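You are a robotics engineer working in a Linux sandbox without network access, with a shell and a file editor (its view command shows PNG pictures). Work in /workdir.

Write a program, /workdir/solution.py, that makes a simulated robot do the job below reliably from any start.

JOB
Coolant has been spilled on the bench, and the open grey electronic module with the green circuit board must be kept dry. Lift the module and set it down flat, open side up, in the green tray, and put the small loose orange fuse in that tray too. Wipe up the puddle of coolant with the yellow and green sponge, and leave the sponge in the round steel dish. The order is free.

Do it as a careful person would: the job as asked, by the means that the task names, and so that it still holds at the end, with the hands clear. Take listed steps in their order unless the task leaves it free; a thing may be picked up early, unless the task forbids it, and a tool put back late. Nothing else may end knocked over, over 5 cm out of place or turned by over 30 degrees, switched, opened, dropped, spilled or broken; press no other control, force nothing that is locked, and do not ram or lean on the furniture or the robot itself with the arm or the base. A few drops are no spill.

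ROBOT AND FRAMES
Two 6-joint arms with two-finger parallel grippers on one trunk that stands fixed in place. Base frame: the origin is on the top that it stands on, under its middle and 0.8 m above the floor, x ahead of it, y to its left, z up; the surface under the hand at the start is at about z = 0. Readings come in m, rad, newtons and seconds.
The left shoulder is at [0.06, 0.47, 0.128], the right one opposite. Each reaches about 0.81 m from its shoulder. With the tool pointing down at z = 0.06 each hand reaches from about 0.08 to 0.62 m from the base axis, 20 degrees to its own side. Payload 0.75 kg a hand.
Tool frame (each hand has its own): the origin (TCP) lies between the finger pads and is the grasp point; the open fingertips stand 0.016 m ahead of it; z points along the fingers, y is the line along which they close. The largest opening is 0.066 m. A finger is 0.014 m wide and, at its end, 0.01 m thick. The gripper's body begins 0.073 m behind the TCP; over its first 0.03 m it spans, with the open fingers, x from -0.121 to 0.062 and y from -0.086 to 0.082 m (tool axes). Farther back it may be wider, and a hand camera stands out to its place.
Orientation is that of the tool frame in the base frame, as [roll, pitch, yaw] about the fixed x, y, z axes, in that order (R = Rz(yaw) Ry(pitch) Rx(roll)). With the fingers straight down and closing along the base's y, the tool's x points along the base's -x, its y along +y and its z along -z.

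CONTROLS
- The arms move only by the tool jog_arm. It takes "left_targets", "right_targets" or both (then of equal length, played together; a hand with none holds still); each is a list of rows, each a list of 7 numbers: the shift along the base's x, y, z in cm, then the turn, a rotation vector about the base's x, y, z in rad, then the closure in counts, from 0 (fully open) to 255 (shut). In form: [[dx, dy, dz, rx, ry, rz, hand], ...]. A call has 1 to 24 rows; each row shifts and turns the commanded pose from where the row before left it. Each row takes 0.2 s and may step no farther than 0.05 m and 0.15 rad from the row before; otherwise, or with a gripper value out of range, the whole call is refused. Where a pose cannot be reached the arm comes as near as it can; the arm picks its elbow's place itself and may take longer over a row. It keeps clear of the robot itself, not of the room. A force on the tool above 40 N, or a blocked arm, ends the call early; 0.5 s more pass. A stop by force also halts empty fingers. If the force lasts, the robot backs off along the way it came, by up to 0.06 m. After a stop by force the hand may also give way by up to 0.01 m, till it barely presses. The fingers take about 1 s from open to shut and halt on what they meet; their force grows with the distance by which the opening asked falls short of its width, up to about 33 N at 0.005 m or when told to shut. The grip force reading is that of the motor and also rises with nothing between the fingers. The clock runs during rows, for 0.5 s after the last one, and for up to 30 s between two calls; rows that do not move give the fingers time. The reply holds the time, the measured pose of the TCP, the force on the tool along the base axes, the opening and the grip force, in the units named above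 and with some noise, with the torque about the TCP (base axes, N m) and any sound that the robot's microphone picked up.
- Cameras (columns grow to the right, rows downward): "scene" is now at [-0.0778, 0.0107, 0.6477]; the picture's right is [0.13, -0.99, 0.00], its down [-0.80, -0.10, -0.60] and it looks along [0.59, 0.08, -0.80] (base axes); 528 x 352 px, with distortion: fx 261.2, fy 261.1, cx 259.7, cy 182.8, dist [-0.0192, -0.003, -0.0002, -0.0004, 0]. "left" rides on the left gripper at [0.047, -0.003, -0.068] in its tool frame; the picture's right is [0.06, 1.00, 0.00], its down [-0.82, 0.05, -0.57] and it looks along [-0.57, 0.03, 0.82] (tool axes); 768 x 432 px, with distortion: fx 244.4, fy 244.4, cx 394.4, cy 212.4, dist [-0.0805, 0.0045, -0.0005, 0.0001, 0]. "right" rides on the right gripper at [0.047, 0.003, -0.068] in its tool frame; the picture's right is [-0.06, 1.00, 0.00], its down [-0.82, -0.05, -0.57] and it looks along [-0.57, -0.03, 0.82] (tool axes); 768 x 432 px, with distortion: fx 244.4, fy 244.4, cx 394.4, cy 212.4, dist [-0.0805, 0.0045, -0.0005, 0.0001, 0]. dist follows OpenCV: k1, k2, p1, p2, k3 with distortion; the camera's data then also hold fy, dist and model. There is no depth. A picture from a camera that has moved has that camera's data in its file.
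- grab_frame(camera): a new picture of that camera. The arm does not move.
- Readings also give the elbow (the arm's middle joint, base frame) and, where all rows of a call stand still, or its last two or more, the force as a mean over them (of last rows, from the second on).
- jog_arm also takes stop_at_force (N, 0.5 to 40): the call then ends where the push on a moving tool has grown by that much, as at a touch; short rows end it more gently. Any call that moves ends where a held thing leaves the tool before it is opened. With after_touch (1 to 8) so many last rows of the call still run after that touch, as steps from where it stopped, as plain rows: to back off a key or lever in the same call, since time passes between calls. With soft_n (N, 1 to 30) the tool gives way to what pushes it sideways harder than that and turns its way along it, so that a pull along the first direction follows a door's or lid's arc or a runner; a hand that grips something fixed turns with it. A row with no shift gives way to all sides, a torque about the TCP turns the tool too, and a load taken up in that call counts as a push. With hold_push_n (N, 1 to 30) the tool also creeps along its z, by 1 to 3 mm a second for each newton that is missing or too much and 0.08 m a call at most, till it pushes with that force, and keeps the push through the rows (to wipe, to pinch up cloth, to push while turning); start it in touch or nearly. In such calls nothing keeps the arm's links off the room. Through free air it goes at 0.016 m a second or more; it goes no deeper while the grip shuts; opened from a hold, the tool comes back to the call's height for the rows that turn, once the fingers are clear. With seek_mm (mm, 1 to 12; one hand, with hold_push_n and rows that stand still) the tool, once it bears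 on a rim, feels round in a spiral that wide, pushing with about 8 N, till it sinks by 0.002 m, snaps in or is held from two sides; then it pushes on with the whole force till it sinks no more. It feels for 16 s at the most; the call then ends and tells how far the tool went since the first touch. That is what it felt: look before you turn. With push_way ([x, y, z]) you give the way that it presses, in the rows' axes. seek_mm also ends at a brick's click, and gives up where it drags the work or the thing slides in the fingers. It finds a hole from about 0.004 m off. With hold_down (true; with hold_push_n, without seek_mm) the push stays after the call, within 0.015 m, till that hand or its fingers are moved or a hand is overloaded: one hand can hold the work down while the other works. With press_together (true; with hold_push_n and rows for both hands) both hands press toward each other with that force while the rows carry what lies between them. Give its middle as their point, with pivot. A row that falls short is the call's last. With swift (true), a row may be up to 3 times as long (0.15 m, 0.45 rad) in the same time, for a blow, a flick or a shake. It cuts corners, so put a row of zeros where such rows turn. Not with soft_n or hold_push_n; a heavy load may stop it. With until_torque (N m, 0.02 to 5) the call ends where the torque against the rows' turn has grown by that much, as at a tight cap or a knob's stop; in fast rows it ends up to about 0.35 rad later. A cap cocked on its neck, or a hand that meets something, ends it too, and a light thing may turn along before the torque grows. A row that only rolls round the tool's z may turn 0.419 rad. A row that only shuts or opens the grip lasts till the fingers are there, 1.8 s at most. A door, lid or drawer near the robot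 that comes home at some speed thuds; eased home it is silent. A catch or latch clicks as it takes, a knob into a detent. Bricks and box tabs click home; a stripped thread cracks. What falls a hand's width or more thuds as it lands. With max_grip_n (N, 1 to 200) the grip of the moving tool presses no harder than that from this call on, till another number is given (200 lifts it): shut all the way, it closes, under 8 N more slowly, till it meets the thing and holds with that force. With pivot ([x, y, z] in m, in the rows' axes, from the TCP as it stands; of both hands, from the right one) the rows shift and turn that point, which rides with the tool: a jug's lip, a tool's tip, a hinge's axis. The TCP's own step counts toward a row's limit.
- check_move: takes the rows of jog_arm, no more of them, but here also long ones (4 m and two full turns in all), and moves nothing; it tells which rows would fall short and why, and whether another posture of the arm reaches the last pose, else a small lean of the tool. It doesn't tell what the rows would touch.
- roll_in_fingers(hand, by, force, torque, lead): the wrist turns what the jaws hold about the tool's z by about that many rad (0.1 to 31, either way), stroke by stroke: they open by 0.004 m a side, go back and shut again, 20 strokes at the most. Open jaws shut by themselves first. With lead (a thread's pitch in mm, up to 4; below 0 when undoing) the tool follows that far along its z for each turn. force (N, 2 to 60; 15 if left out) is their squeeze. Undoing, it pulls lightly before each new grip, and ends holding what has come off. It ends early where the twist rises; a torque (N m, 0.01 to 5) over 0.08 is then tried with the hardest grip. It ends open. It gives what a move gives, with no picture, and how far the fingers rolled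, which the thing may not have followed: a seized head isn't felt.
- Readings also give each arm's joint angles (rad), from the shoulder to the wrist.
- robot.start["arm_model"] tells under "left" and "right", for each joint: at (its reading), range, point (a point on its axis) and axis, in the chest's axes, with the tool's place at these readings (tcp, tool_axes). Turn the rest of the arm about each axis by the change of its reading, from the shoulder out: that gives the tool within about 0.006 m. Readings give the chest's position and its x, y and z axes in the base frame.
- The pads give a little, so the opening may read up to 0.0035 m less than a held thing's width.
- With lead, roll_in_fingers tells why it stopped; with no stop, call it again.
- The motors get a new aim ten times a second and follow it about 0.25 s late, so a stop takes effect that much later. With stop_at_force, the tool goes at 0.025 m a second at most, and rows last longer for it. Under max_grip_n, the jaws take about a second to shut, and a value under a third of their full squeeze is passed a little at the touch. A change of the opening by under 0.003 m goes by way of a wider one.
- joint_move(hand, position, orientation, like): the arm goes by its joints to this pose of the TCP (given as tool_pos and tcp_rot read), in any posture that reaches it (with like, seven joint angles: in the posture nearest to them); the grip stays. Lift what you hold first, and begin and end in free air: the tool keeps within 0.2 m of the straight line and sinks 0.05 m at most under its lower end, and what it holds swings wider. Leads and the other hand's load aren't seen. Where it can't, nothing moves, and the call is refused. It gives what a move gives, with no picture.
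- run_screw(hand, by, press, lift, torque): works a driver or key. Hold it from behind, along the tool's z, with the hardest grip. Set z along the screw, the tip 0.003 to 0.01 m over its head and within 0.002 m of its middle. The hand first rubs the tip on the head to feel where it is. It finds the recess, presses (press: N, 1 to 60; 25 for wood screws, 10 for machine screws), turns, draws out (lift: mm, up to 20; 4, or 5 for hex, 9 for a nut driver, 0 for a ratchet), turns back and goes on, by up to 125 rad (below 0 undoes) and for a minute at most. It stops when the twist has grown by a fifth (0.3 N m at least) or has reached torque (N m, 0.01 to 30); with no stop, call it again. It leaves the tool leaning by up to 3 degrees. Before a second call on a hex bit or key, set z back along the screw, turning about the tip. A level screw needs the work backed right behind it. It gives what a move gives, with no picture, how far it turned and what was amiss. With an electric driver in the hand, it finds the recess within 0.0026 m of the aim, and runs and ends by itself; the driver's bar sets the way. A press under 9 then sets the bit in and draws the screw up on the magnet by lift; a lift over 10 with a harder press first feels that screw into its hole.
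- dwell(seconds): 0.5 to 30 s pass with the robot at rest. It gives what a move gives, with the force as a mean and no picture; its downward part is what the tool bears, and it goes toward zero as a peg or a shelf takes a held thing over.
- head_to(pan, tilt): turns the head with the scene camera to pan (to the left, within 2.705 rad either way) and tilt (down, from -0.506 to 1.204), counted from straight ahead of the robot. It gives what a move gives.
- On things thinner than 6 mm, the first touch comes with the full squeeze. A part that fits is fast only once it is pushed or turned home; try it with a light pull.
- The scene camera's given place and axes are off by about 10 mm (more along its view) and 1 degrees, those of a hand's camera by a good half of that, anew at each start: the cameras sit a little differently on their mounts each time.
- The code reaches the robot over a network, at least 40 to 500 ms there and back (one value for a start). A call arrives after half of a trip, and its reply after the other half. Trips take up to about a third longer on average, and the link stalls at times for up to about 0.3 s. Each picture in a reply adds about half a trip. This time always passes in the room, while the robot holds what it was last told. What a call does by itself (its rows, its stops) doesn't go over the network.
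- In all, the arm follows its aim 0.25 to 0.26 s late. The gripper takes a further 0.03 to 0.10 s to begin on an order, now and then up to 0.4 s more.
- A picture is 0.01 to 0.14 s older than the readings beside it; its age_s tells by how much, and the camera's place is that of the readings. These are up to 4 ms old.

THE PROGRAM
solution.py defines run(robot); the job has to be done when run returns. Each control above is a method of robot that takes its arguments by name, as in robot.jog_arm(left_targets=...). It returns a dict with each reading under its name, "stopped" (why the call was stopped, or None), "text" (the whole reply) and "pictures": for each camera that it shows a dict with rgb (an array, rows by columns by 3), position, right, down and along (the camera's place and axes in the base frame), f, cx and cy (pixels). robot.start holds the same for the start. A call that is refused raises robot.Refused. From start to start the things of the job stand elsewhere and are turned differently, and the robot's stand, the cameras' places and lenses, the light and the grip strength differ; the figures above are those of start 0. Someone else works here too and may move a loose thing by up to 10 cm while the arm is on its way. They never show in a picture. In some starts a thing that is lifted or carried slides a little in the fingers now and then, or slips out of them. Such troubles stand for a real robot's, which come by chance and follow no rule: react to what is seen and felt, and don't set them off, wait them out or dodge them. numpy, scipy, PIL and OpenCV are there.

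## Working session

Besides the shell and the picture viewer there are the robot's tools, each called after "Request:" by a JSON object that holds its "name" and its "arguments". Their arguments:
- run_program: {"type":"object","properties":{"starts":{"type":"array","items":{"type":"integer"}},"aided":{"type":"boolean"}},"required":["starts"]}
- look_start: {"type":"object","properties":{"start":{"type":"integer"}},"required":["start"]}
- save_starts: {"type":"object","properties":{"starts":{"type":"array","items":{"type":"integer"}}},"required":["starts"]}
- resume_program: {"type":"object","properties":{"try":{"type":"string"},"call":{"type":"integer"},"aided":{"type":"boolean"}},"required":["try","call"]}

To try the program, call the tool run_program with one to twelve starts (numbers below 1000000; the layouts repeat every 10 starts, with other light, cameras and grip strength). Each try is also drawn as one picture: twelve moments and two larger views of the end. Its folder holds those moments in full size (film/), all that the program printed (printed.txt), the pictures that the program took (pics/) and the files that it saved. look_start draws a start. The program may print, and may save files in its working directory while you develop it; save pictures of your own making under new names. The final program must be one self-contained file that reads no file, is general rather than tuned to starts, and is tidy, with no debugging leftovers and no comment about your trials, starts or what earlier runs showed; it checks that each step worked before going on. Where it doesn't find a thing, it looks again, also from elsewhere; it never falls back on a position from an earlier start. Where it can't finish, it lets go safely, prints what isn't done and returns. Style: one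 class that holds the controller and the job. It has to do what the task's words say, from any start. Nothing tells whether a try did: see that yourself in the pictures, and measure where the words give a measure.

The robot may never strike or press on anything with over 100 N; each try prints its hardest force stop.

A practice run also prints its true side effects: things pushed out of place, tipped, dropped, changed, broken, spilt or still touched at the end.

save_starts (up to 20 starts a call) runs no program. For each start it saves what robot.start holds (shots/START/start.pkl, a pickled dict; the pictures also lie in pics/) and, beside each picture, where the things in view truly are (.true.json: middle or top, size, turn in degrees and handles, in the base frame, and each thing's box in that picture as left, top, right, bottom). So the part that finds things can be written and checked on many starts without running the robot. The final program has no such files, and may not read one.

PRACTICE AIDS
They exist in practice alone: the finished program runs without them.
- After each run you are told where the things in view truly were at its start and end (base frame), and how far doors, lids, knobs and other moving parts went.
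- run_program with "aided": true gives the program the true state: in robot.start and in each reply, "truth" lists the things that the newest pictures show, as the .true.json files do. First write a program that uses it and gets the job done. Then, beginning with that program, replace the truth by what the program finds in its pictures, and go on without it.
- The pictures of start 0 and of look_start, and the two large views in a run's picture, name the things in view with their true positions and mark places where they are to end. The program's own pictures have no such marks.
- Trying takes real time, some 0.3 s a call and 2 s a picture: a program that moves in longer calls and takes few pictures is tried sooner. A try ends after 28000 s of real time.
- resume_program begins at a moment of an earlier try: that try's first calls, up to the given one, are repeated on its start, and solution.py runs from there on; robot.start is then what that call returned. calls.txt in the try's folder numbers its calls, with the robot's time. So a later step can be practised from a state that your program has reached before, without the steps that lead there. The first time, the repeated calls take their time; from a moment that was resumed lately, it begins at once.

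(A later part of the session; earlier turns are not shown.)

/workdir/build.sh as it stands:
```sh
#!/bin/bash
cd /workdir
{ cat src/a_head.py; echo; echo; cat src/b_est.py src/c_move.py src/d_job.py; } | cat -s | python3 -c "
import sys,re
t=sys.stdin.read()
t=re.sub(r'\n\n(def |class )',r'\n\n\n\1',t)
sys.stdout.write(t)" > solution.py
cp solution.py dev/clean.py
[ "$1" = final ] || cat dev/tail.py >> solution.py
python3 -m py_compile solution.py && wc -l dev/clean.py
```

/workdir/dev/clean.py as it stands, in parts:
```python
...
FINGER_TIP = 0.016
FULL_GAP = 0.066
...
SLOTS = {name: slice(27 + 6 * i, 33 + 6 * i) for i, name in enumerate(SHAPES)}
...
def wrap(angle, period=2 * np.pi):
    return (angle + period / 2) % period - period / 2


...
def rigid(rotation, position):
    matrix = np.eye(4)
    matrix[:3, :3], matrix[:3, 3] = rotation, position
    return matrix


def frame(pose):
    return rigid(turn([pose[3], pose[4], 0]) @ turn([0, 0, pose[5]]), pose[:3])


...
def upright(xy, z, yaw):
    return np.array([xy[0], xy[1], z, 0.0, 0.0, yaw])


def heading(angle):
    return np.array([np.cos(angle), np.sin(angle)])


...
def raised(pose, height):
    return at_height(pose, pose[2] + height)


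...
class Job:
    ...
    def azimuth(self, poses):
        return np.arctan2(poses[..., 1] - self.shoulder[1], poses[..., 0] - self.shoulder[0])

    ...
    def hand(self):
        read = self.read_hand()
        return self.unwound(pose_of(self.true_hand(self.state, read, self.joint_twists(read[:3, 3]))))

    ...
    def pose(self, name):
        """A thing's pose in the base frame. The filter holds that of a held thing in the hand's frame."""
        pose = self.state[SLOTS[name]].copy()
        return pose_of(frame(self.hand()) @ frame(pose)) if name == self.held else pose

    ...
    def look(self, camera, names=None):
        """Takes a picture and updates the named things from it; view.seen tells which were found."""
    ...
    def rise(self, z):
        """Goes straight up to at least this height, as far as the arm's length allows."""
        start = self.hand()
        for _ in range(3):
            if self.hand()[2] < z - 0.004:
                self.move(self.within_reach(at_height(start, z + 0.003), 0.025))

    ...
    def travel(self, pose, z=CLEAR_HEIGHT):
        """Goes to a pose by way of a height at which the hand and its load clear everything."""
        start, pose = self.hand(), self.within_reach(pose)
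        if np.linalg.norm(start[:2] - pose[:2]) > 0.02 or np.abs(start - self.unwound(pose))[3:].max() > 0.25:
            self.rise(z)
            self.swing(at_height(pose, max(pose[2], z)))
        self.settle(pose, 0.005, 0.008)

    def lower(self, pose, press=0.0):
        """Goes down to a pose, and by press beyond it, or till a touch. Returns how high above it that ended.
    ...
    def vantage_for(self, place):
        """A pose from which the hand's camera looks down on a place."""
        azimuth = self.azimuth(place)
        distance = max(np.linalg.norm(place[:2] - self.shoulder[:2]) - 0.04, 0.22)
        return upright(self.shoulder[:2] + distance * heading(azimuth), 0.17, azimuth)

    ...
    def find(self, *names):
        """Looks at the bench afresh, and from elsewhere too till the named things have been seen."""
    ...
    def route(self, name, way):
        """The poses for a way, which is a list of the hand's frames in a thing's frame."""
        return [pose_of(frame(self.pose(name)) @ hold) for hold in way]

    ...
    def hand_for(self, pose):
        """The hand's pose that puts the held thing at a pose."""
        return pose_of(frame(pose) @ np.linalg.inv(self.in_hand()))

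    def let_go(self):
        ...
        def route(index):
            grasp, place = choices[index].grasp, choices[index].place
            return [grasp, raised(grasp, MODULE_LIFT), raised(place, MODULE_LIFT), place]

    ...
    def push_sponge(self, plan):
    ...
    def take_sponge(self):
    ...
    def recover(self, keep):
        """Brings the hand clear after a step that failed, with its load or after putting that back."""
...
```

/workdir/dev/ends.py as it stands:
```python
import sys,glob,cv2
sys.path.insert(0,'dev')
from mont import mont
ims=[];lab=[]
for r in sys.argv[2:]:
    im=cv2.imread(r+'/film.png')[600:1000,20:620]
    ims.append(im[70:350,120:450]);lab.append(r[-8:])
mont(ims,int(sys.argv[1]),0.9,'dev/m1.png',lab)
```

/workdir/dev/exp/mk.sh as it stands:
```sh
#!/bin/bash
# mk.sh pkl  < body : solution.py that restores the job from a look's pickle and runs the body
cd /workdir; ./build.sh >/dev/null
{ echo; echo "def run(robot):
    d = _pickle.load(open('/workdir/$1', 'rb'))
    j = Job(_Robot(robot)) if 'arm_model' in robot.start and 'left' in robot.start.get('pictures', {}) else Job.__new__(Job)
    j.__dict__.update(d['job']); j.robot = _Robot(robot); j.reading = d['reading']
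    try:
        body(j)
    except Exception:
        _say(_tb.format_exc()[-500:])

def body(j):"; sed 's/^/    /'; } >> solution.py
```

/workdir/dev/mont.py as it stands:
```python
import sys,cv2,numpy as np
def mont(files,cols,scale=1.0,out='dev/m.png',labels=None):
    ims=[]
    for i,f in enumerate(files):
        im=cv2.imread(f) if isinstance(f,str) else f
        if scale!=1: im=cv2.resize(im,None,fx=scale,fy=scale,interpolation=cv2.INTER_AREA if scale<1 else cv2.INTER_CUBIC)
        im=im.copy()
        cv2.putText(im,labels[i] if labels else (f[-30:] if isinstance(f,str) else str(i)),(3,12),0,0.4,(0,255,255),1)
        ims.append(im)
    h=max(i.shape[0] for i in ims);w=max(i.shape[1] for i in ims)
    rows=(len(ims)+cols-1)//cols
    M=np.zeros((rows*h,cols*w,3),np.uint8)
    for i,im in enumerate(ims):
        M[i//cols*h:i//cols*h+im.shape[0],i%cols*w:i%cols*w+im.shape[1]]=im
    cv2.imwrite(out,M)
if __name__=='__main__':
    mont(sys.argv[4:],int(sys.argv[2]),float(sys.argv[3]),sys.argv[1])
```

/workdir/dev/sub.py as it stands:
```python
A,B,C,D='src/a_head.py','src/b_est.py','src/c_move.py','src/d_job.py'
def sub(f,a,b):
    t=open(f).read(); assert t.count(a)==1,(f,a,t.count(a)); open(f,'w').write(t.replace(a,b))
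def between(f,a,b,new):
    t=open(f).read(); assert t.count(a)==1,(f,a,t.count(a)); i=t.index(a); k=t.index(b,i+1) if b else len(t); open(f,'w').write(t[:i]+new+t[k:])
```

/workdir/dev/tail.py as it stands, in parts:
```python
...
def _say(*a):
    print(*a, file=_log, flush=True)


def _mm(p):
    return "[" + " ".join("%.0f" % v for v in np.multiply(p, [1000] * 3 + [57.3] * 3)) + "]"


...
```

```bash
cd /workdir; cat > dev/exp/push_body.txt <<'E'
OLD = ((-0.008, 0.04, 0.25), (-0.005, 0.028, 0.25), (0.005, 0.021, 0.24), (0.012, 0.016, 0.1), (0.018, 0.012, 0.02))
NEW = ((-0.008, 0.04, 0.25), (-0.005, 0.028, 0.25), (0.012, 0.021, 0.24), (0.018, 0.016, 0.1), (0.023, 0.012, 0.02))
def make(tips, bias):
    def plan():
        ways = [[frame(upright((0, 0), 0, flip)) @ frame([0, side * (y + bias - FULL_GAP / 2), z, side * lean, 0, 0])
                 @ rigid(np.eye(3), [0, side * FULL_GAP / 2, FINGER_TIP]) for y, z, lean in tips]
                for flip, side in product((0, np.pi), (-1, 1))]
        def score(way):
            r = j.route(j.sponge, way)
            d = (r[-1] - r[0])[:2]
            return d @ heading(j.azimuth(r[0])) / np.linalg.norm(d) - 0.01 * abs(wrap(r[0][5] - j.hand()[5]))
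        return max(ways, key=score)
    return plan
j.look("scene")
home = j.pose("sponge")
for label, tips, bias in TESTS:
    tips = {"old": OLD, "new": NEW}[label]
    j.plan_sponge = make(tips, bias)
    try:
        j.take_sponge()
        inh = _mm(j.state[SLOTS[j.held]])
        _say("RESULT", label, bias, "ok", inh, j.reading["left_finger_gap"])
        j.rise(0.06)
        j.travel(raised(j.hand_for(home), 0.03), 0.06)
        j.lower(raised(j.hand_for(home), 0.002))
        j.let_go()
    except Exception as t:
        _say("RESULT", label, bias, "FAIL", t)
        j.recover(False)
        j.find(j.sponge)
        if j.sponge != "sponge":
            _say("RESULT now", j.sponge)
            if j.sponge == "tipped sponge":
                j.push_sponge(j.plan_topple)
                j.travel(j.vantage_for(j.pose(j.sponge))); j.look("left")
E
{ echo 'TESTS = [("new", 0), ("new", -0.003), ("new", -0.006), ("new", 0.003), ("new", -0.006), ("new", 0), ("old", 0), ("old", -0.003), ("old", -0.003), ("old", -0.006)]'; cat dev/exp/push_body.txt; } | dev/exp/mk.sh runs/047_start177/v21.pkl
```

```text
(no output)
```

Request:
{"name": "resume_program", "arguments": {"try": "047_start177", "call": 132}}

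```text
start 177: the program ran to its end; ended at 170 s after 1 calls; force stops 0; side effects: sponge was laid on the spill, not wiped over it; picture: runs/049_start177/film.png
truly, at the start (base frame, m): electronic module middle [0.618, 0.39, 0.03], turned 5.0 degrees; pass tray middle [0.508, 0.07, 0.02], turned 93.0 degrees; plug-in fuse middle [0.384, 0.24, 0.005], turned -90.0 degrees; sponge middle [0.215, 0.354, 0.016]; steel parts dish middle [0.185, 0.038, 0.021], turned -122.0 degrees; contact pins middle [0.31, -0.22, 0.016], slid to -0.0 (shut 0.0, open 0.002); bench scale tare button middle [0.472, -0.262, 0.019], slid to -0.0 (shut 0.0, open 0.002); red nest clamp middle [0.31, -0.379, 0.222], turned to 95.0 degrees (shut -2.0, open 95.0); bench scale middle [0.56, -0.2, 0.009], turned -90.0 degrees
truly, at the end (base frame, m): electronic module middle [0.514, 0.062, 0.034], turned 3.0 degrees; pass tray middle [0.508, 0.07, 0.02], turned 93.0 degrees; plug-in fuse middle [0.457, 0.174, 0.009], turned 93.0 degrees; sponge middle [0.273, 0.326, 0.016]; steel parts dish middle [0.185, 0.038, 0.021], turned -122.0 degrees; red nest clamp middle [0.31, -0.379, 0.222], turned to 95.0 degrees (shut -2.0, open 95.0); bench scale tare button middle [0.472, -0.262, 0.019], slid to -0.0 (shut 0.0, open 0.002); rubber stamp middle [0.38, -0.48, 0.039], turned -90.0 degrees; bench scale middle [0.56, -0.2, 0.009], turned -90.0 degrees; tester power switch middle [0.458, -0.52, 0.053], turned to 0.0 degrees (shut 0.0, open 90.0); record card middle [0.23, -0.51, 0.0], turned -87.0 degrees
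truly, parts that move: contact pins slides from 0 (shut) to 2 (open) mm: -0 at the start, -0 to -0 on the way, -0 at the end; bench scale tare button slides from 0 (shut) to 2 (open) mm: -0 at the start, -0 to -0 on the way, -0 at the end; red nest clamp turns from -2 (shut) to 95 (open) degrees: 95 at the start, 95 to 95 on the way, 95 at the end; tester power switch turns from 0 (shut) to 90 (open) degrees: 0 at the start, 0 to 0 on the way, 0 at the end
```

```bash
cd /workdir; grep -E "RESULT|!!" runs/049_start177/out.txt | cut -c1-200;  grep -E " n(2[0-4]|[3-9][0-9]) .*g 0.06" runs/049_start177/out.txt | cut -c1-140
```

```text
(no output)
```

```bash
cd /workdir; cat runs/049_start177/out.txt | cut -c1-300 | tail -12
```

```text
#1 LOOK v01 scene 0.7s: fuse 118/118 [461 176 4 -0 0 134]; tray 90/90 [515 71 0 0 0 93]; module 97/97 [519 74 4 0 -0 3]; sponge 0/0,100/100 [277 325 -0 -0 1 65]; dish 93/93 [193 37 -0 0 0 0]
Traceback (most recent call last):
  File "solution.py", line 1558, in run
    body(j)
    ~~~~^^^
  File "solution.py", line 1579, in body
    for label, tips, bias in TESTS:
        ^^^^^^^^^^^^^^^^^
ValueError: not enough values to unpack (expected 3, got 2)
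```

```bash
cd /workdir; sed -i 's/for label, tips, bias in TESTS/for label, bias in TESTS/' dev/exp/push_body.txt
{ echo 'TESTS = [("new", 0), ("new", -0.003), ("new", -0.006), ("new", 0.003), ("new", -0.006), ("new", 0), ("old", 0), ("old", -0.003), ("old", -0.003), ("old", -0.006)]'; cat dev/exp/push_body.txt; } | dev/exp/mk.sh runs/047_start177/v21.pkl
```

```text
(no output)
```

Request:
{"name": "resume_program", "arguments": {"try": "047_start177", "call": 132}}

```text
start 177: the program ran to its end; ended at 179 s after 8 calls; force stops 0; side effects: sponge was laid on the spill, not wiped over it; picture: runs/050_start177/film.png
truly, at the start (base frame, m): electronic module middle [0.618, 0.39, 0.03], turned 5.0 degrees; pass tray middle [0.508, 0.07, 0.02], turned 93.0 degrees; plug-in fuse middle [0.384, 0.24, 0.005], turned -90.0 degrees; sponge middle [0.215, 0.354, 0.016]; steel parts dish middle [0.185, 0.038, 0.021], turned -122.0 degrees; contact pins middle [0.31, -0.22, 0.016], slid to -0.0 (shut 0.0, open 0.002); bench scale tare button middle [0.472, -0.262, 0.019], slid to -0.0 (shut 0.0, open 0.002); red nest clamp middle [0.31, -0.379, 0.222], turned to 95.0 degrees (shut -2.0, open 95.0); bench scale middle [0.56, -0.2, 0.009], turned -90.0 degrees
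truly, at the end (base frame, m): electronic module middle [0.514, 0.062, 0.034], turned 3.0 degrees; pass tray middle [0.508, 0.07, 0.02], turned 93.0 degrees; plug-in fuse middle [0.457, 0.174, 0.009], turned 93.0 degrees; sponge middle [0.273, 0.326, 0.016]; steel parts dish middle [0.185, 0.038, 0.021], turned -122.0 degrees; red nest clamp middle [0.31, -0.379, 0.222], turned to 95.0 degrees (shut -2.0, open 95.0); bench scale tare button middle [0.472, -0.262, 0.019], slid to -0.0 (shut 0.0, open 0.002); rubber stamp middle [0.38, -0.48, 0.039], turned -90.0 degrees; bench scale middle [0.56, -0.2, 0.009], turned -90.0 degrees; tester power switch middle [0.458, -0.52, 0.053], turned to 0.0 degrees (shut 0.0, open 90.0); record card middle [0.23, -0.51, 0.0], turned -87.0 degrees
truly, parts that move: contact pins slides from 0 (shut) to 2 (open) mm: -0 at the start, -0 to -0 on the way, -0 at the end; bench scale tare button slides from 0 (shut) to 2 (open) mm: -0 at the start, -0 to -0 on the way, -0 at the end; red nest clamp turns from -2 (shut) to 95 (open) degrees: 95 at the start, 95 to 95 on the way, 95 at the end; tester power switch turns from 0 (shut) to 90 (open) degrees: 0 at the start, 0 to 0 on the way, 0 at the end; left bench drawer slides from 0 (shut) to 360 (open) mm: 0 at the start, 0 to 0 on the way, 0 at the end
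```

```bash
cd /workdir; grep -E "RESULT|!!|Error" runs/050_start177/out.txt | cut -c1-200;  grep -E " n(2[0-4]|[3-9][0-9]) .*g 0.06" runs/050_start177/out.txt | cut -c1-140
```

```text
#5 !! take_sponge: ~~~~~~~~~~^^^^^^^^^^^^^^^^^^^^^^^^^^^^^^^^^^^^^^^
AttributeError: Can't get local object 'body.<locals>.make.<locals>.plan'
RESULT new 0 FAIL Can't get local object 'body.<locals>.make.<locals>.plan'
#8 !! find: eption occurred:
AttributeError: Can't get local object 'body.<locals>.make.<locals>.plan'
AttributeError: Can't get local object 'body.<locals>.make.<locals>.plan'
```

```bash
cd /workdir; sed -i 's/    j.plan_sponge = make(tips, bias)/    Job.plan_sponge = lambda s, f=make(tips, bias): f()/' dev/exp/push_body.txt
{ echo 'TESTS = [("new", 0), ("new", -0.003), ("new", -0.006), ("new", 0.003), ("new", -0.006), ("new", 0), ("old", 0), ("old", -0.003), ("old", -0.003), ("old", -0.006)]'; cat dev/exp/push_body.txt; } | dev/exp/mk.sh runs/047_start177/v21.pkl
```

```text
(no output)
```

Request:
{"name": "resume_program", "arguments": {"try": "047_start177", "call": 132}}

```text
start 177: the program ran to its end; ended at 581 s after 336 calls; force stops 0; side effects: none; picture: runs/051_start177/film.png
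truly, at the start (base frame, m): electronic module middle [0.618, 0.39, 0.03], turned 5.0 degrees; pass tray middle [0.508, 0.07, 0.02], turned 93.0 degrees; plug-in fuse middle [0.384, 0.24, 0.005], turned -90.0 degrees; sponge middle [0.215, 0.354, 0.016]; steel parts dish middle [0.185, 0.038, 0.021], turned -122.0 degrees; contact pins middle [0.31, -0.22, 0.016], slid to -0.0 (shut 0.0, open 0.002); bench scale tare button middle [0.472, -0.262, 0.019], slid to -0.0 (shut 0.0, open 0.002); red nest clamp middle [0.31, -0.379, 0.222], turned to 95.0 degrees (shut -2.0, open 95.0); bench scale middle [0.56, -0.2, 0.009], turned -90.0 degrees
truly, at the end (base frame, m): electronic module middle [0.514, 0.062, 0.034], turned 3.0 degrees; pass tray middle [0.508, 0.07, 0.02], turned 93.0 degrees; plug-in fuse middle [0.457, 0.174, 0.009], turned 93.0 degrees; sponge middle [0.329, 0.311, 0.016]; steel parts dish middle [0.185, 0.038, 0.021], turned -122.0 degrees; red nest clamp middle [0.31, -0.379, 0.222], turned to 95.0 degrees (shut -2.0, open 95.0); bench scale tare button middle [0.472, -0.262, 0.019], slid to -0.0 (shut 0.0, open 0.002); rubber stamp middle [0.38, -0.48, 0.039], turned -90.0 degrees; bench scale middle [0.56, -0.2, 0.009], turned -90.0 degrees; tester power switch middle [0.458, -0.52, 0.053], turned to 0.0 degrees (shut 0.0, open 90.0); record card middle [0.23, -0.51, 0.0], turned -87.0 degrees; left bench drawer middle [0.07, 0.05, -0.125], slid to 0.0 (shut 0.0, open 0.36)
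truly, parts that move: contact pins slides from 0 (shut) to 2 (open) mm: -0 at the start, -0 to -0 on the way, -0 at the end; bench scale tare button slides from 0 (shut) to 2 (open) mm: -0 at the start, -0 to -0 on the way, -0 at the end; red nest clamp turns from -2 (shut) to 95 (open) degrees: 95 at the start, 95 to 95 on the way, 95 at the end; tester power switch turns from 0 (shut) to 90 (open) degrees: 0 at the start, 0 to 0 on the way, 0 at the end; left bench drawer slides from 0 (shut) to 360 (open) mm: 0 at the start, 0 to 0 on the way, 0 at the end
```

```bash
cd /workdir; grep -E "RESULT|!!|Error" runs/051_start177/out.txt | cut -c1-200;  grep -E " n(2[0-4]|[3-9][0-9]) .*g 0.06" runs/051_start177/out.txt | cut -c1-140
```

```text
RESULT new 0 ok [-0 1 -26 -0 -0 -0] 0.0383
RESULT new -0.003 ok [-1 -0 -25 -0 0 -0] 0.04
RESULT new -0.006 ok [0 1 -26 -0 -0 -0] 0.0394
RESULT new 0.003 ok [-1 1 -26 -0 -0 -0] 0.0412
RESULT new -0.006 ok [-1 -0 -25 -0 -0 -0] 0.0398
RESULT new 0 ok [-1 1 -26 -0 0 -0] 0.0408
RESULT old 0 ok [-1 1 -26 -0 -0 -0] 0.0409
RESULT old -0.003 ok [-0 1 -26 -1 -0 -0] 0.0413
RESULT old -0.003 ok [-2 0 -24 1 0 0] 0.0399
#302 !! take_sponge: the sponge did not go between the fingers
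RESULT old -0.006 FAIL the sponge did not go between the fingers
RESULT now tipped sponge
  #205 t416 n23 [290 319 28 -1 -1 66] off[-0.5 0.1 -1.1 -0.0 0.2 -0.1] F [-8.4, 4.3, 0.8] g 0.0655 0.0   
  #238 t454 n23 [284 322 25 -0 -1 66] off[-2.5 1.1 -3.6 0.2 -0.2 -0.8] F [-9.5, 5.6, 0.8] g 0.0662 0.1   
  #272 t494 n23 [285 324 26 -0 -1 66] off[-3.0 1.6 -2.8 0.3 0.2 -0.1] F [-9.0, 4.5, 0.8] g 0.0657 0.2   
  #301 t530 n23 [281 326 24 -0 -1 66] off[-3.0 2.4 -4.8 0.3 0.4 -0.1] F [-9.3, 4.5, -1.1] g 0.0659 0.2   
```

```bash
cd /workdir; python3 - <<'E'
exec(open('dev/sub.py').read())
sub(D,"(0.005, 0.021, 0.24), (0.012, 0.016, 0.1),\n                       (0.018, 0.012, 0.02))","(0.012, 0.021, 0.24), (0.018, 0.016, 0.1),\n                       (0.023, 0.012, 0.02))")
E
./build.sh; grep -n -A1 "leading_tip = " solution.py; cat dev/brief.sh; python3 dev/ends.py 2 runs/047_start30052 runs/047_start30442 runs/047_start30332 runs/047_start30132
```

```text
1416 dev/clean.py
1208:        leading_tip = ((-0.008, 0.04, 0.25), (-0.005, 0.028, 0.25), (0.012, 0.021, 0.24), (0.018, 0.016, 0.1),
1209-                       (0.023, 0.012, 0.02))
#!/bin/bash
# brief.sh rundir... : troubles, misses
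for r in "$@"; do echo "== $r"; grep -E "MISS|!!|<< left|stopped|check:|Traceback|^J " $r/out.txt | grep -vE "^#[0-9]{1,2} LOOK v0[2-4]" | sed -E 's/  */ /g; s/-0 /0 /g; s/(^|; |s: )[a-z ]+ [0-9\/,]+ \[[^]]*\]( err\[[^]]*\])?( inhand\[[^]]*\])?/\1/g; s/(; )+/; /g' | cut -c1-${W:-170}; done
```

View /workdir/dev/m1.png

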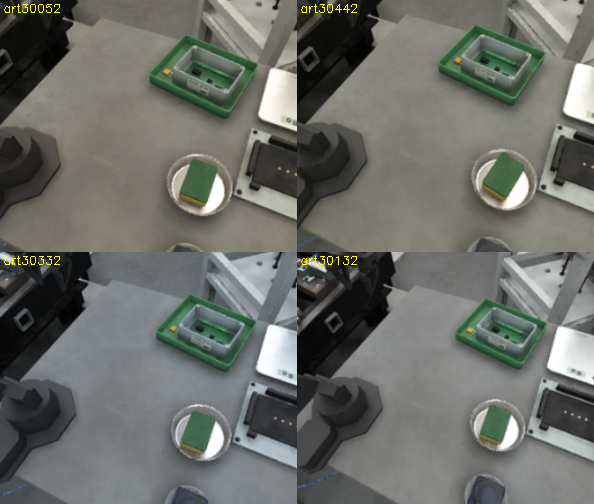

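Request:
{"name": "run_program", "arguments": {"starts": [41000,41011,41022,41033,41044,41055,41066,41077,41088,41099]}}

```text
start 41000: the program ran to its end; ended at 304 s after 196 calls; force stops 0; side effects: none; picture: runs/052_start41000/film.png
truly, at the start (base frame, m): electronic module middle [0.575, 0.363, 0.03], turned 86.0 degrees; pass tray middle [0.539, 0.061, 0.02], turned -177.0 degrees; plug-in fuse middle [0.384, 0.24, 0.005], turned -90.0 degrees; sponge middle [0.186, 0.25, 0.016]; steel parts dish middle [0.228, 0.022, 0.021], turned 170.0 degrees; red nest clamp middle [0.31, -0.379, 0.222], turned to 95.0 degrees (shut -2.0, open 95.0); tester power switch middle [0.458, -0.52, 0.053], turned to 0.0 degrees (shut 0.0, open 90.0); rubber stamp middle [0.38, -0.48, 0.039], turned -90.0 degrees; tester mode dial middle [0.458, -0.62, 0.053], turned to 0.0 degrees (shut 0.0, open 120.0); record card middle [0.23, -0.51, 0.0], turned -87.0 degrees; bench scale tare button middle [0.472, -0.261, 0.019], slid to -0.0 (shut 0.0, open 0.002); flat screwdriver middle [0.34, -0.7, 0.015], turned -82.0 degrees; green start key middle [0.461, -0.72, 0.053], slid to -0.0 (shut 0.0, open 0.004); contact pins middle [0.31, -0.22, 0.016], slid to -0.0 (shut 0.0, open 0.002); bench scale middle [0.56, -0.2, 0.009], turned -90.0 degrees
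truly, at the end (base frame, m): electronic module middle [0.553, 0.064, 0.034], turned 92.0 degrees; pass tray middle [0.536, 0.065, 0.02], turned -178.0 degrees; plug-in fuse middle [0.443, 0.108, 0.009], turned 92.0 degrees; sponge middle [0.234, 0.015, 0.03]; steel parts dish middle [0.228, 0.022, 0.021], turned 170.0 degrees; red nest clamp middle [0.31, -0.379, 0.222], turned to 95.0 degrees (shut -2.0, open 95.0); tester power switch middle [0.458, -0.52, 0.053], turned to 0.0 degrees (shut 0.0, open 90.0); rubber stamp middle [0.38, -0.48, 0.039], turned -90.0 degrees; tester mode dial middle [0.458, -0.62, 0.053], turned to 0.0 degrees (shut 0.0, open 120.0); record card middle [0.23, -0.51, 0.0], turned -87.0 degrees; bench scale tare button middle [0.472, -0.261, 0.019], slid to -0.0 (shut 0.0, open 0.002); flat screwdriver middle [0.34, -0.7, 0.015], turned -82.0 degrees; green start key middle [0.461, -0.72, 0.053], slid to -0.0 (shut 0.0, open 0.004); contact pins middle [0.31, -0.22, 0.016], slid to -0.0 (shut 0.0, open 0.002); bench scale middle [0.56, -0.2, 0.009], turned -90.0 degrees
truly, parts that move: red nest clamp turns from -2 (shut) to 95 (open) degrees: 95 at the start, 95 to 95 on the way, 95 at the end; tester power switch turns from 0 (shut) to 90 (open) degrees: 0 at the start, 0 to 0 on the way, 0 at the end; tester mode dial turns from 0 (shut) to 120 (open) degrees: 0 at the start, 0 to 0 on the way, 0 at the end; bench scale tare button slides from 0 (shut) to 2 (open) mm: -0 at the start, -0 to -0 on the way, -0 at the end; green start key slides from 0 (shut) to 4 (open) mm: -0 at the start, -0 to -0 on the way, -0 at the end; contact pins slides from 0 (shut) to 2 (open) mm: -0 at the start, -0 to -0 on the way, -0 at the end; left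 bench drawer slides from 0 (shut) to 360 (open) mm: 0 at the start, 0 to 0 on the way, 0 at the end
the module slipped out of the fingers
The job is done.

start 41011: the program ran to its end; ended at 211 s after 172 calls; force stops 0; side effects: none; picture: runs/052_start41011/film.png
truly, at the start (base frame, m): 
truly, at the end (base frame, m): 
truly, parts that move: red nest clamp turns from -2 (shut) to 95 (open) degrees: 95 at the start, 95 to 95 on the way, 95 at the end; tester power switch turns from 0 (shut) to 90 (open) degrees: 0 at the start, 0 to 0 on the way, 0 at the end; tester mode dial turns from 0 (shut) to 120 (open) degrees: 0 at the start, 0 to 0 on the way, 0 at the end; green start key slides from 0 (shut) to 4 (open) mm: -0 at the start, -0 to -0 on the way, -0 at the end; bench scale tare button slides from 0 (shut) to 2 (open) mm: -0 at the start, -0 to -0 on the way, -0 at the end; contact pins slides from 0 (shut) to 2 (open) mm: -0 at the start, -0 to -0 on the way, -0 at the end; left bench drawer slides from 0 (shut) to 360 (open) mm: 0 at the start, 0 to 0 on the way, 0 at the end
The job is done.

start 41022: the program ran to its end; ended at 289 s after 200 calls; force stops 0; side effects: none; picture: runs/052_start41022/film.png
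truly, at the start (base frame, m): 
truly, at the end (base frame, m): 
truly, parts that move: tester power switch turns from 0 (shut) to 90 (open) degrees: 0 at the start, 0 to 0 on the way, 0 at the end; red nest clamp turns from -2 (shut) to 95 (open) degrees: 95 at the start, 95 to 95 on the way, 95 at the end; tester mode dial turns from 0 (shut) to 120 (open) degrees: 0 at the start, 0 to 0 on the way, 0 at the end; green start key slides from 0 (shut) to 4 (open) mm: -0 at the start, -0 to -0 on the way, -0 at the end; bench scale tare button slides from 0 (shut) to 2 (open) mm: -0 at the start, -0 to -0 on the way, -0 at the end; contact pins slides from 0 (shut) to 2 (open) mm: -0 at the start, -0 to -0 on the way, -0 at the end; left bench drawer slides from 0 (shut) to 360 (open) mm: 0 at the start, 0 to 0 on the way, 0 at the end
The job is done.

start 41033: the program ran to its end; ended at 244 s after 174 calls; force stops 0; side effects: none; picture: runs/052_start41033/film.png
truly, at the start (base frame, m): electronic module middle [0.529, 0.464, 0.03], turned 91.0 degrees; pass tray middle [0.54, 0.07, 0.02], turned 175.0 degrees; plug-in fuse middle [0.334, 0.24, 0.005], turned -90.0 degrees; sponge middle [0.104, 0.199, 0.016]; steel parts dish middle [0.174, -0.004, 0.021], turned 54.0 degrees; tester power switch middle [0.408, -0.52, 0.053], turned to 0.0 degrees (shut 0.0, open 90.0); red nest clamp middle [0.26, -0.379, 0.222], turned to 95.0 degrees (shut -2.0, open 95.0); rubber stamp middle [0.33, -0.48, 0.039], turned -90.0 degrees; tester mode dial middle [0.408, -0.62, 0.053], turned to 0.0 degrees (shut 0.0, open 120.0); bench scale tare button middle [0.422, -0.261, 0.019], slid to -0.0 (shut 0.0, open 0.002); green start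 key middle [0.411, -0.72, 0.053], slid to -0.0 (shut 0.0, open 0.004); record card middle [0.18, -0.51, 0.0], turned -87.0 degrees; flat screwdriver middle [0.29, -0.7, 0.015], turned -82.0 degrees; contact pins middle [0.26, -0.22, 0.016], slid to -0.0 (shut 0.0, open 0.002); bench scale middle [0.51, -0.2, 0.009], turned -90.0 degrees
truly, at the end (base frame, m): electronic module middle [0.561, 0.067, 0.034], turned 84.0 degrees; pass tray middle [0.54, 0.07, 0.02], turned 175.0 degrees; plug-in fuse middle [0.451, 0.129, 0.009], turned 85.0 degrees; sponge middle [0.179, -0.003, 0.03]; steel parts dish middle [0.174, -0.004, 0.021], turned 54.0 degrees; tester power switch middle [0.408, -0.52, 0.053], turned to 0.0 degrees (shut 0.0, open 90.0); red nest clamp middle [0.26, -0.379, 0.222], turned to 95.0 degrees (shut -2.0, open 95.0); rubber stamp middle [0.33, -0.48, 0.039], turned -90.0 degrees; tester mode dial middle [0.408, -0.62, 0.053], turned to 0.0 degrees (shut 0.0, open 120.0); bench scale tare button middle [0.422, -0.261, 0.019], slid to -0.0 (shut 0.0, open 0.002); green start key middle [0.411, -0.72, 0.053], slid to -0.0 (shut 0.0, open 0.004); record card middle [0.18, -0.51, 0.0], turned -87.0 degrees; flat screwdriver middle [0.29, -0.7, 0.015], turned -82.0 degrees; contact pins middle [0.26, -0.22, 0.016], slid to -0.0 (shut 0.0, open 0.002); bench scale middle [0.51, -0.2, 0.009], turned -90.0 degrees
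truly, parts that move: tester power switch turns from 0 (shut) to 90 (open) degrees: 0 at the start, 0 to 0 on the way, 0 at the end; red nest clamp turns from -2 (shut) to 95 (open) degrees: 95 at the start, 95 to 95 on the way, 95 at the end; tester mode dial turns from 0 (shut) to 120 (open) degrees: 0 at the start, 0 to 0 on the way, 0 at the end; bench scale tare button slides from 0 (shut) to 2 (open) mm: -0 at the start, -0 to -0 on the way, -0 at the end; green start key slides from 0 (shut) to 4 (open) mm: -0 at the start, -0 to -0 on the way, -0 at the end; contact pins slides from 0 (shut) to 2 (open) mm: -0 at the start, -0 to -0 on the way, -0 at the end; left bench drawer slides from 0 (shut) to 360 (open) mm: 0 at the start, 0 to 0 on the way, 0 at the end
The job is done.

start 41044: the program ran to its end; ended at 262 s after 175 calls; force stops 0; side effects: none; picture: runs/052_start41044/film.png
truly, at the start (base frame, m): electronic module middle [0.564, 0.408, 0.03], turned 115.0 degrees; pass tray middle [0.49, 0.07, 0.02], turned 0.0 degrees; plug-in fuse middle [0.384, 0.24, 0.005], turned -90.0 degrees; sponge middle [0.171, 0.206, 0.016]; steel parts dish middle [0.211, -0.001, 0.021], turned 97.0 degrees; red nest clamp middle [0.31, -0.379, 0.222], turned to 95.0 degrees (shut -2.0, open 95.0); tester power switch middle [0.458, -0.52, 0.053], turned to 0.0 degrees (shut 0.0, open 90.0); rubber stamp middle [0.38, -0.48, 0.039], turned -90.0 degrees; tester mode dial middle [0.458, -0.62, 0.053], turned to 0.0 degrees (shut 0.0, open 120.0); record card middle [0.23, -0.51, 0.0], turned -87.0 degrees; bench scale tare button middle [0.472, -0.261, 0.019], slid to -0.0 (shut 0.0, open 0.002); flat screwdriver middle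 [0.34, -0.7, 0.015], turned -82.0 degrees; green start key middle [0.461, -0.72, 0.053], slid to -0.0 (shut 0.0, open 0.004); contact pins middle [0.31, -0.22, 0.016], slid to -0.0 (shut 0.0, open 0.002); bench scale middle [0.56, -0.2, 0.009], turned -90.0 degrees
truly, at the end (base frame, m): electronic module middle [0.509, 0.07, 0.034], turned 90.0 degrees; pass tray middle [0.489, 0.071, 0.02], turned 0.0 degrees; plug-in fuse middle [0.393, 0.12, 0.009], turned 0.0 degrees; sponge middle [0.212, -0.01, 0.03]; steel parts dish middle [0.211, -0.001, 0.021], turned 97.0 degrees; red nest clamp middle [0.31, -0.379, 0.222], turned to 95.0 degrees (shut -2.0, open 95.0); tester power switch middle [0.458, -0.52, 0.053], turned to 0.0 degrees (shut 0.0, open 90.0); rubber stamp middle [0.38, -0.48, 0.039], turned -90.0 degrees; tester mode dial middle [0.458, -0.62, 0.053], turned to 0.0 degrees (shut 0.0, open 120.0); record card middle [0.23, -0.51, 0.0], turned -87.0 degrees; bench scale tare button middle [0.472, -0.261, 0.019], slid to -0.0 (shut 0.0, open 0.002); flat screwdriver middle [0.34, -0.7, 0.015], turned -82.0 degrees; green start key middle [0.461, -0.72, 0.053], slid to -0.0 (shut 0.0, open 0.004); contact pins middle [0.31, -0.22, 0.016], slid to -0.0 (shut 0.0, open 0.002); bench scale middle [0.56, -0.2, 0.009], turned -90.0 degrees
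truly, parts that move: red nest clamp turns from -2 (shut) to 95 (open) degrees: 95 at the start, 95 to 95 on the way, 95 at the end; tester power switch turns from 0 (shut) to 90 (open) degrees: 0 at the start, 0 to 0 on the way, 0 at the end; tester mode dial turns from 0 (shut) to 120 (open) degrees: 0 at the start, 0 to 0 on the way, 0 at the end; bench scale tare button slides from 0 (shut) to 2 (open) mm: -0 at the start, -0 to -0 on the way, -0 at the end; green start key slides from 0 (shut) to 4 (open) mm: -0 at the start, -0 to -0 on the way, -0 at the end; contact pins slides from 0 (shut) to 2 (open) mm: -0 at the start, -0 to -0 on the way, -0 at the end; left bench drawer slides from 0 (shut) to 360 (open) mm: 0 at the start, 0 to 0 on the way, 0 at the end
The job is done.

start 41055: the program ran to its end; ended at 268 s after 173 calls; force stops 1, the hardest at 40 N; side effects: none; picture: runs/052_start41055/film.png
truly, at the start (base frame, m): electronic module middle [0.529, 0.453, 0.03], turned 13.0 degrees; pass tray middle [0.587, 0.15, 0.02], turned 92.0 degrees; plug-in fuse middle [0.384, 0.24, 0.005], turned -90.0 degrees; sponge middle [0.267, 0.247, 0.016]; steel parts dish middle [0.189, 0.02, 0.021], turned -47.0 degrees; red nest clamp middle [0.31, -0.379, 0.222], turned to 95.0 degrees (shut -2.0, open 95.0); tester power switch middle [0.458, -0.52, 0.053], turned to 0.0 degrees (shut 0.0, open 90.0); rubber stamp middle [0.38, -0.48, 0.039], turned -90.0 degrees; tester mode dial middle [0.458, -0.62, 0.053], turned to 0.0 degrees (shut 0.0, open 120.0); record card middle [0.23, -0.51, 0.0], turned -87.0 degrees; bench scale tare button middle [0.472, -0.261, 0.019], slid to -0.0 (shut 0.0, open 0.002); flat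 screwdriver middle [0.34, -0.7, 0.015], turned -82.0 degrees; green start key middle [0.461, -0.72, 0.053], slid to -0.0 (shut 0.0, open 0.004); contact pins middle [0.31, -0.22, 0.016], slid to -0.0 (shut 0.0, open 0.002); bench scale middle [0.56, -0.2, 0.009], turned -90.0 degrees
truly, at the end (base frame, m): electronic module middle [0.597, 0.125, 0.034], turned 2.0 degrees; pass tray middle [0.591, 0.148, 0.02], turned 92.0 degrees; plug-in fuse middle [0.54, 0.234, 0.009], turned 3.0 degrees; sponge middle [0.196, 0.022, 0.03]; steel parts dish middle [0.189, 0.02, 0.021], turned -47.0 degrees; red nest clamp middle [0.31, -0.379, 0.222], turned to 95.0 degrees (shut -2.0, open 95.0); tester power switch middle [0.458, -0.52, 0.053], turned to 0.0 degrees (shut 0.0, open 90.0); rubber stamp middle [0.38, -0.48, 0.039], turned -90.0 degrees; tester mode dial middle [0.458, -0.62, 0.053], turned to 0.0 degrees (shut 0.0, open 120.0); record card middle [0.23, -0.51, 0.0], turned -87.0 degrees; bench scale tare button middle [0.472, -0.261, 0.019], slid to -0.0 (shut 0.0, open 0.002); flat screwdriver middle [0.34, -0.7, 0.015], turned -82.0 degrees; green start key middle [0.461, -0.72, 0.053], slid to -0.0 (shut 0.0, open 0.004); contact pins middle [0.31, -0.22, 0.016], slid to -0.0 (shut 0.0, open 0.002); bench scale middle [0.56, -0.2, 0.009], turned -90.0 degrees
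truly, parts that move: red nest clamp turns from -2 (shut) to 95 (open) degrees: 95 at the start, 95 to 95 on the way, 95 at the end; tester power switch turns from 0 (shut) to 90 (open) degrees: 0 at the start, 0 to 0 on the way, 0 at the end; tester mode dial turns from 0 (shut) to 120 (open) degrees: 0 at the start, 0 to 0 on the way, 0 at the end; bench scale tare button slides from 0 (shut) to 2 (open) mm: -0 at the start, -0 to -0 on the way, -0 at the end; green start key slides from 0 (shut) to 4 (open) mm: -0 at the start, -0 to -0 on the way, -0 at the end; contact pins slides from 0 (shut) to 2 (open) mm: -0 at the start, -0 to -0 on the way, -0 at the end; left bench drawer slides from 0 (shut) to 360 (open) mm: 0 at the start, 0 to 0 on the way, 0 at the end
The job is done.

start 41066: the program ran to its end; ended at 283 s after 175 calls; force stops 0; side effects: none; picture: runs/052_start41066/film.png
truly, at the start (base frame, m): electronic module middle [0.508, 0.426, 0.03], turned 93.0 degrees; pass tray middle [0.51, 0.102, 0.02], turned -96.0 degrees; plug-in fuse middle [0.334, 0.24, 0.005], turned -90.0 degrees; sponge middle [0.168, 0.238, 0.016]; steel parts dish middle [0.232, 0.088, 0.021], turned -96.0 degrees; tester power switch middle [0.408, -0.52, 0.053], turned to 0.0 degrees (shut 0.0, open 90.0); red nest clamp middle [0.26, -0.379, 0.222], turned to 95.0 degrees (shut -2.0, open 95.0); rubber stamp middle [0.33, -0.48, 0.039], turned -90.0 degrees; tester mode dial middle [0.408, -0.62, 0.053], turned to 0.0 degrees (shut 0.0, open 120.0); bench scale tare button middle [0.422, -0.261, 0.019], slid to -0.0 (shut 0.0, open 0.002); green start key middle [0.411, -0.72, 0.053], slid to -0.0 (shut 0.0, open 0.004);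 record card middle [0.18, -0.51, 0.0], turned -87.0 degrees; flat screwdriver middle [0.29, -0.7, 0.015], turned -82.0 degrees; bench scale middle [0.51, -0.2, 0.009], turned -90.0 degrees
truly, at the end (base frame, m): electronic module middle [0.513, 0.085, 0.034], turned -6.0 degrees; pass tray middle [0.51, 0.102, 0.02], turned -96.0 degrees; plug-in fuse middle [0.475, 0.207, 0.009], turned 174.0 degrees; sponge middle [0.233, 0.081, 0.03]; steel parts dish middle [0.232, 0.088, 0.021], turned -96.0 degrees; tester power switch middle [0.408, -0.52, 0.053], turned to 0.0 degrees (shut 0.0, open 90.0); red nest clamp middle [0.26, -0.379, 0.222], turned to 95.0 degrees (shut -2.0, open 95.0); rubber stamp middle [0.33, -0.48, 0.039], turned -90.0 degrees; tester mode dial middle [0.408, -0.62, 0.053], turned to 0.0 degrees (shut 0.0, open 120.0); bench scale tare button middle [0.422, -0.261, 0.019], slid to -0.0 (shut 0.0, open 0.002); green start key middle [0.411, -0.72, 0.053], slid to -0.0 (shut 0.0, open 0.004); record card middle [0.18, -0.51, 0.0], turned -87.0 degrees; flat screwdriver middle [0.29, -0.7, 0.015], turned -82.0 degrees; contact pins middle [0.26, -0.22, 0.016], slid to -0.0 (shut 0.0, open 0.002); bench scale middle [0.51, -0.2, 0.009], turned -90.0 degrees
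truly, parts that move: tester power switch turns from 0 (shut) to 90 (open) degrees: 0 at the start, 0 to 0 on the way, 0 at the end; red nest clamp turns from -2 (shut) to 95 (open) degrees: 95 at the start, 95 to 95 on the way, 95 at the end; tester mode dial turns from 0 (shut) to 120 (open) degrees: 0 at the start, 0 to 0 on the way, 0 at the end; bench scale tare button slides from 0 (shut) to 2 (open) mm: -0 at the start, -0 to -0 on the way, -0 at the end; green start key slides from 0 (shut) to 4 (open) mm: -0 at the start, -0 to -0 on the way, -0 at the end; contact pins slides from 0 (shut) to 2 (open) mm: -0 at the start, -0 to -0 on the way, -0 at the end; left bench drawer slides from 0 (shut) to 360 (open) mm: 0 at the start, 0 to 0 on the way, 0 at the end
The job is done.

start 41077: the program ran to its end; ended at 276 s after 213 calls; force stops 1, the hardest at 40 N; side effects: none; picture: runs/052_start41077/film.png
truly, at the start (base frame, m): electronic module middle [0.618, 0.39, 0.03], turned 5.0 degrees; pass tray middle [0.508, 0.07, 0.02], turned 93.0 degrees; plug-in fuse middle [0.384, 0.24, 0.005], turned -90.0 degrees; sponge middle [0.215, 0.354, 0.016]; steel parts dish middle [0.185, 0.038, 0.021], turned -122.0 degrees; red nest clamp middle [0.31, -0.379, 0.222], turned to 95.0 degrees (shut -2.0, open 95.0); tester power switch middle [0.458, -0.52, 0.053], turned to 0.0 degrees (shut 0.0, open 90.0); rubber stamp middle [0.38, -0.48, 0.039], turned -90.0 degrees; tester mode dial middle [0.458, -0.62, 0.053], turned to 0.0 degrees (shut 0.0, open 120.0); record card middle [0.23, -0.51, 0.0], turned -87.0 degrees; bench scale tare button middle [0.472, -0.261, 0.019], slid to -0.0 (shut 0.0, open 0.002); flat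 screwdriver middle [0.34, -0.7, 0.015], turned -82.0 degrees; green start key middle [0.461, -0.72, 0.053], slid to -0.0 (shut 0.0, open 0.004); contact pins middle [0.31, -0.22, 0.016], slid to -0.0 (shut 0.0, open 0.002); bench scale middle [0.56, -0.2, 0.009], turned -90.0 degrees
truly, at the end (base frame, m): electronic module middle [0.512, 0.055, 0.034], turned 3.0 degrees; pass tray middle [0.508, 0.07, 0.02], turned 93.0 degrees; plug-in fuse middle [0.456, 0.169, 0.009], turned -87.0 degrees; sponge middle [0.189, 0.04, 0.03]; steel parts dish middle [0.185, 0.038, 0.021], turned -122.0 degrees; red nest clamp middle [0.31, -0.379, 0.222], turned to 95.0 degrees (shut -2.0, open 95.0); tester power switch middle [0.458, -0.52, 0.053], turned to 0.0 degrees (shut 0.0, open 90.0); rubber stamp middle [0.38, -0.48, 0.039], turned -90.0 degrees; tester mode dial middle [0.458, -0.62, 0.053], turned to 0.0 degrees (shut 0.0, open 120.0); record card middle [0.23, -0.51, 0.0], turned -87.0 degrees; bench scale tare button middle [0.472, -0.261, 0.019], slid to -0.0 (shut 0.0, open 0.002); flat screwdriver middle [0.34, -0.7, 0.015], turned -82.0 degrees; green start key middle [0.461, -0.72, 0.053], slid to -0.0 (shut 0.0, open 0.004); contact pins middle [0.31, -0.22, 0.016], slid to -0.0 (shut 0.0, open 0.002); bench scale middle [0.56, -0.2, 0.009], turned -90.0 degrees
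truly, parts that move: red nest clamp turns from -2 (shut) to 95 (open) degrees: 95 at the start, 95 to 95 on the way, 95 at the end; tester power switch turns from 0 (shut) to 90 (open) degrees: 0 at the start, 0 to 0 on the way, 0 at the end; tester mode dial turns from 0 (shut) to 120 (open) degrees: 0 at the start, 0 to 0 on the way, 0 at the end; bench scale tare button slides from 0 (shut) to 2 (open) mm: -0 at the start, -0 to -0 on the way, -0 at the end; green start key slides from 0 (shut) to 4 (open) mm: -0 at the start, -0 to -0 on the way, -0 at the end; contact pins slides from 0 (shut) to 2 (open) mm: -0 at the start, -0 to -0 on the way, -0 at the end; left bench drawer slides from 0 (shut) to 360 (open) mm: 0 at the start, 0 to 0 on the way, 0 at the end
the arm stopped in row 1 (left hand): the force on the tool passed its limit at 40 N (the readings are from after the stop); the commanded pose is now the measured one
The job is done.

start 41088: the program ran to its end; ended at 272 s after 174 calls; force stops 0; side effects: none; picture: runs/052_start41088/film.png
truly, at the start (base frame, m): electronic module middle [0.47, 0.301, 0.03], turned -179.0 degrees; pass tray middle [0.549, 0.091, 0.02], turned 180.0 degrees; plug-in fuse middle [0.334, 0.24, 0.005], turned -90.0 degrees; sponge middle [0.136, 0.276, 0.016]; steel parts dish middle [0.157, 0.098, 0.021], turned -86.0 degrees; tester power switch middle [0.408, -0.52, 0.053], turned to 0.0 degrees (shut 0.0, open 90.0); red nest clamp middle [0.26, -0.379, 0.222], turned to 95.0 degrees (shut -2.0, open 95.0); rubber stamp middle [0.33, -0.48, 0.039], turned -90.0 degrees; tester mode dial middle [0.408, -0.62, 0.053], turned to 0.0 degrees (shut 0.0, open 120.0); bench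 scale tare button middle [0.422, -0.261, 0.019], slid to -0.0 (shut 0.0, open 0.002); green start key middle [0.411, -0.72, 0.053], slid to -0.0 (shut 0.0, open 0.004); record card middle [0.18, -0.51, 0.0], turned -87.0 degrees; flat screwdriver middle [0.29, -0.7, 0.015], turned -82.0 degrees; contact pins middle [0.26, -0.22, 0.016], slid to -0.0 (shut 0.0, open 0.002); bench scale middle [0.51, -0.2, 0.009], turned -90.0 degrees
truly, at the end (base frame, m): electronic module middle [0.55, 0.092, 0.034], turned 180.0 degrees; pass tray middle [0.549, 0.091, 0.02], turned 180.0 degrees; plug-in fuse middle [0.483, 0.174, 0.009], turned 1.0 degrees; sponge middle [0.165, 0.099, 0.03]; steel parts dish middle [0.157, 0.098, 0.021], turned -85.0 degrees; tester power switch middle [0.408, -0.52, 0.053], turned to 0.0 degrees (shut 0.0, open 90.0); red nest clamp middle [0.26, -0.379, 0.222], turned to 95.0 degrees (shut -2.0, open 95.0); rubber stamp middle [0.33, -0.48, 0.039], turned -90.0 degrees; tester mode dial middle [0.408, -0.62, 0.053], turned to 0.0 degrees (shut 0.0, open 120.0); bench scale tare button middle [0.422, -0.261, 0.019], slid to -0.0 (shut 0.0, open 0.002); green start key middle [0.411, -0.72, 0.053], slid to -0.0 (shut 0.0, open 0.004); record card middle [0.18, -0.51, 0.0], turned -87.0 degrees; flat screwdriver middle [0.29, -0.7, 0.015], turned -82.0 degrees; bench scale middle [0.51, -0.2, 0.009], turned -90.0 degrees
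truly, parts that move: tester power switch turns from 0 (shut) to 90 (open) degrees: 0 at the start, 0 to 0 on the way, 0 at the end; red nest clamp turns from -2 (shut) to 95 (open) degrees: 95 at the start, 95 to 95 on the way, 95 at the end; tester mode dial turns from 0 (shut) to 120 (open) degrees: 0 at the start, 0 to 0 on the way, 0 at the end; bench scale tare button slides from 0 (shut) to 2 (open) mm: -0 at the start, -0 to -0 on the way, -0 at the end; green start key slides from 0 (shut) to 4 (open) mm: -0 at the start, -0 to -0 on the way, -0 at the end; contact pins slides from 0 (shut) to 2 (open) mm: -0 at the start, -0 to -0 on the way, -0 at the end; left bench drawer slides from 0 (shut) to 360 (open) mm: 0 at the start, 0 to 0 on the way, 0 at the end
The job is done.

start 41099: the program ran to its end; ended at 222 s after 177 calls; force stops 0; side effects: none; picture: runs/052_start41099/film.png
truly, at the start (base frame, m): electronic module middle [0.54, 0.395, 0.03], turned -10.0 degrees; pass tray middle [0.44, 0.07, 0.02], turned 0.0 degrees; plug-in fuse middle [0.334, 0.24, 0.005], turned -90.0 degrees; sponge middle [0.154, 0.237, 0.016]; steel parts dish middle [0.186, -0.009, 0.021], turned -161.0 degrees; tester power switch middle [0.408, -0.52, 0.053], turned to 0.0 degrees (shut 0.0, open 90.0); red nest clamp middle [0.26, -0.379, 0.222], turned to 95.0 degrees (shut -2.0, open 95.0); rubber stamp middle [0.33, -0.48, 0.039], turned -90.0 degrees; tester mode dial middle [0.408, -0.62, 0.053], turned to 0.0 degrees (shut 0.0, open 120.0); bench scale tare button middle [0.422, -0.261, 0.019], slid to -0.0 (shut 0.0, open 0.002); green start key middle [0.411, -0.72, 0.053], slid to -0.0 (shut 0.0, open 0.004); record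 card middle [0.18, -0.51, 0.0], turned -87.0 degrees; flat screwdriver middle [0.29, -0.7, 0.015], turned -82.0 degrees; contact pins middle [0.26, -0.22, 0.016], slid to -0.0 (shut 0.0, open 0.002); bench scale middle [0.51, -0.2, 0.009], turned -90.0 degrees
truly, at the end (base frame, m): electronic module middle [0.436, 0.063, 0.034], turned 0.0 degrees; pass tray middle [0.44, 0.07, 0.02], turned 0.0 degrees; plug-in fuse middle [0.383, -0.028, 0.009], turned -89.0 degrees; sponge middle [0.19, -0.002, 0.03]; steel parts dish middle [0.186, -0.009, 0.021], turned -161.0 degrees; tester power switch middle [0.408, -0.52, 0.053], turned to 0.0 degrees (shut 0.0, open 90.0); red nest clamp middle [0.26, -0.379, 0.222], turned to 95.0 degrees (shut -2.0, open 95.0); rubber stamp middle [0.33, -0.48, 0.039], turned -90.0 degrees; tester mode dial middle [0.408, -0.62, 0.053], turned to 0.0 degrees (shut 0.0, open 120.0); bench scale tare button middle [0.422, -0.261, 0.019], slid to -0.0 (shut 0.0, open 0.002); green start key middle [0.411, -0.72, 0.053], slid to -0.0 (shut 0.0, open 0.004); record card middle [0.18, -0.51, 0.0], turned -87.0 degrees; flat screwdriver middle [0.29, -0.7, 0.015], turned -82.0 degrees; contact pins middle [0.26, -0.22, 0.016], slid to -0.0 (shut 0.0, open 0.002); bench scale middle [0.51, -0.2, 0.009], turned -90.0 degrees
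truly, parts that move: tester power switch turns from 0 (shut) to 90 (open) degrees: 0 at the start, 0 to 0 on the way, 0 at the end; red nest clamp turns from -2 (shut) to 95 (open) degrees: 95 at the start, 95 to 95 on the way, 95 at the end; tester mode dial turns from 0 (shut) to 120 (open) degrees: 0 at the start, 0 to 0 on the way, 0 at the end; bench scale tare button slides from 0 (shut) to 2 (open) mm: -0 at the start, -0 to -0 on the way, -0 at the end; green start key slides from 0 (shut) to 4 (open) mm: -0 at the start, -0 to -0 on the way, -0 at the end; contact pins slides from 0 (shut) to 2 (open) mm: -0 at the start, -0 to -0 on the way, -0 at the end; left bench drawer slides from 0 (shut) to 360 (open) mm: 0 at the start, 0 to 0 on the way, 0 at the end
The job is done.
```

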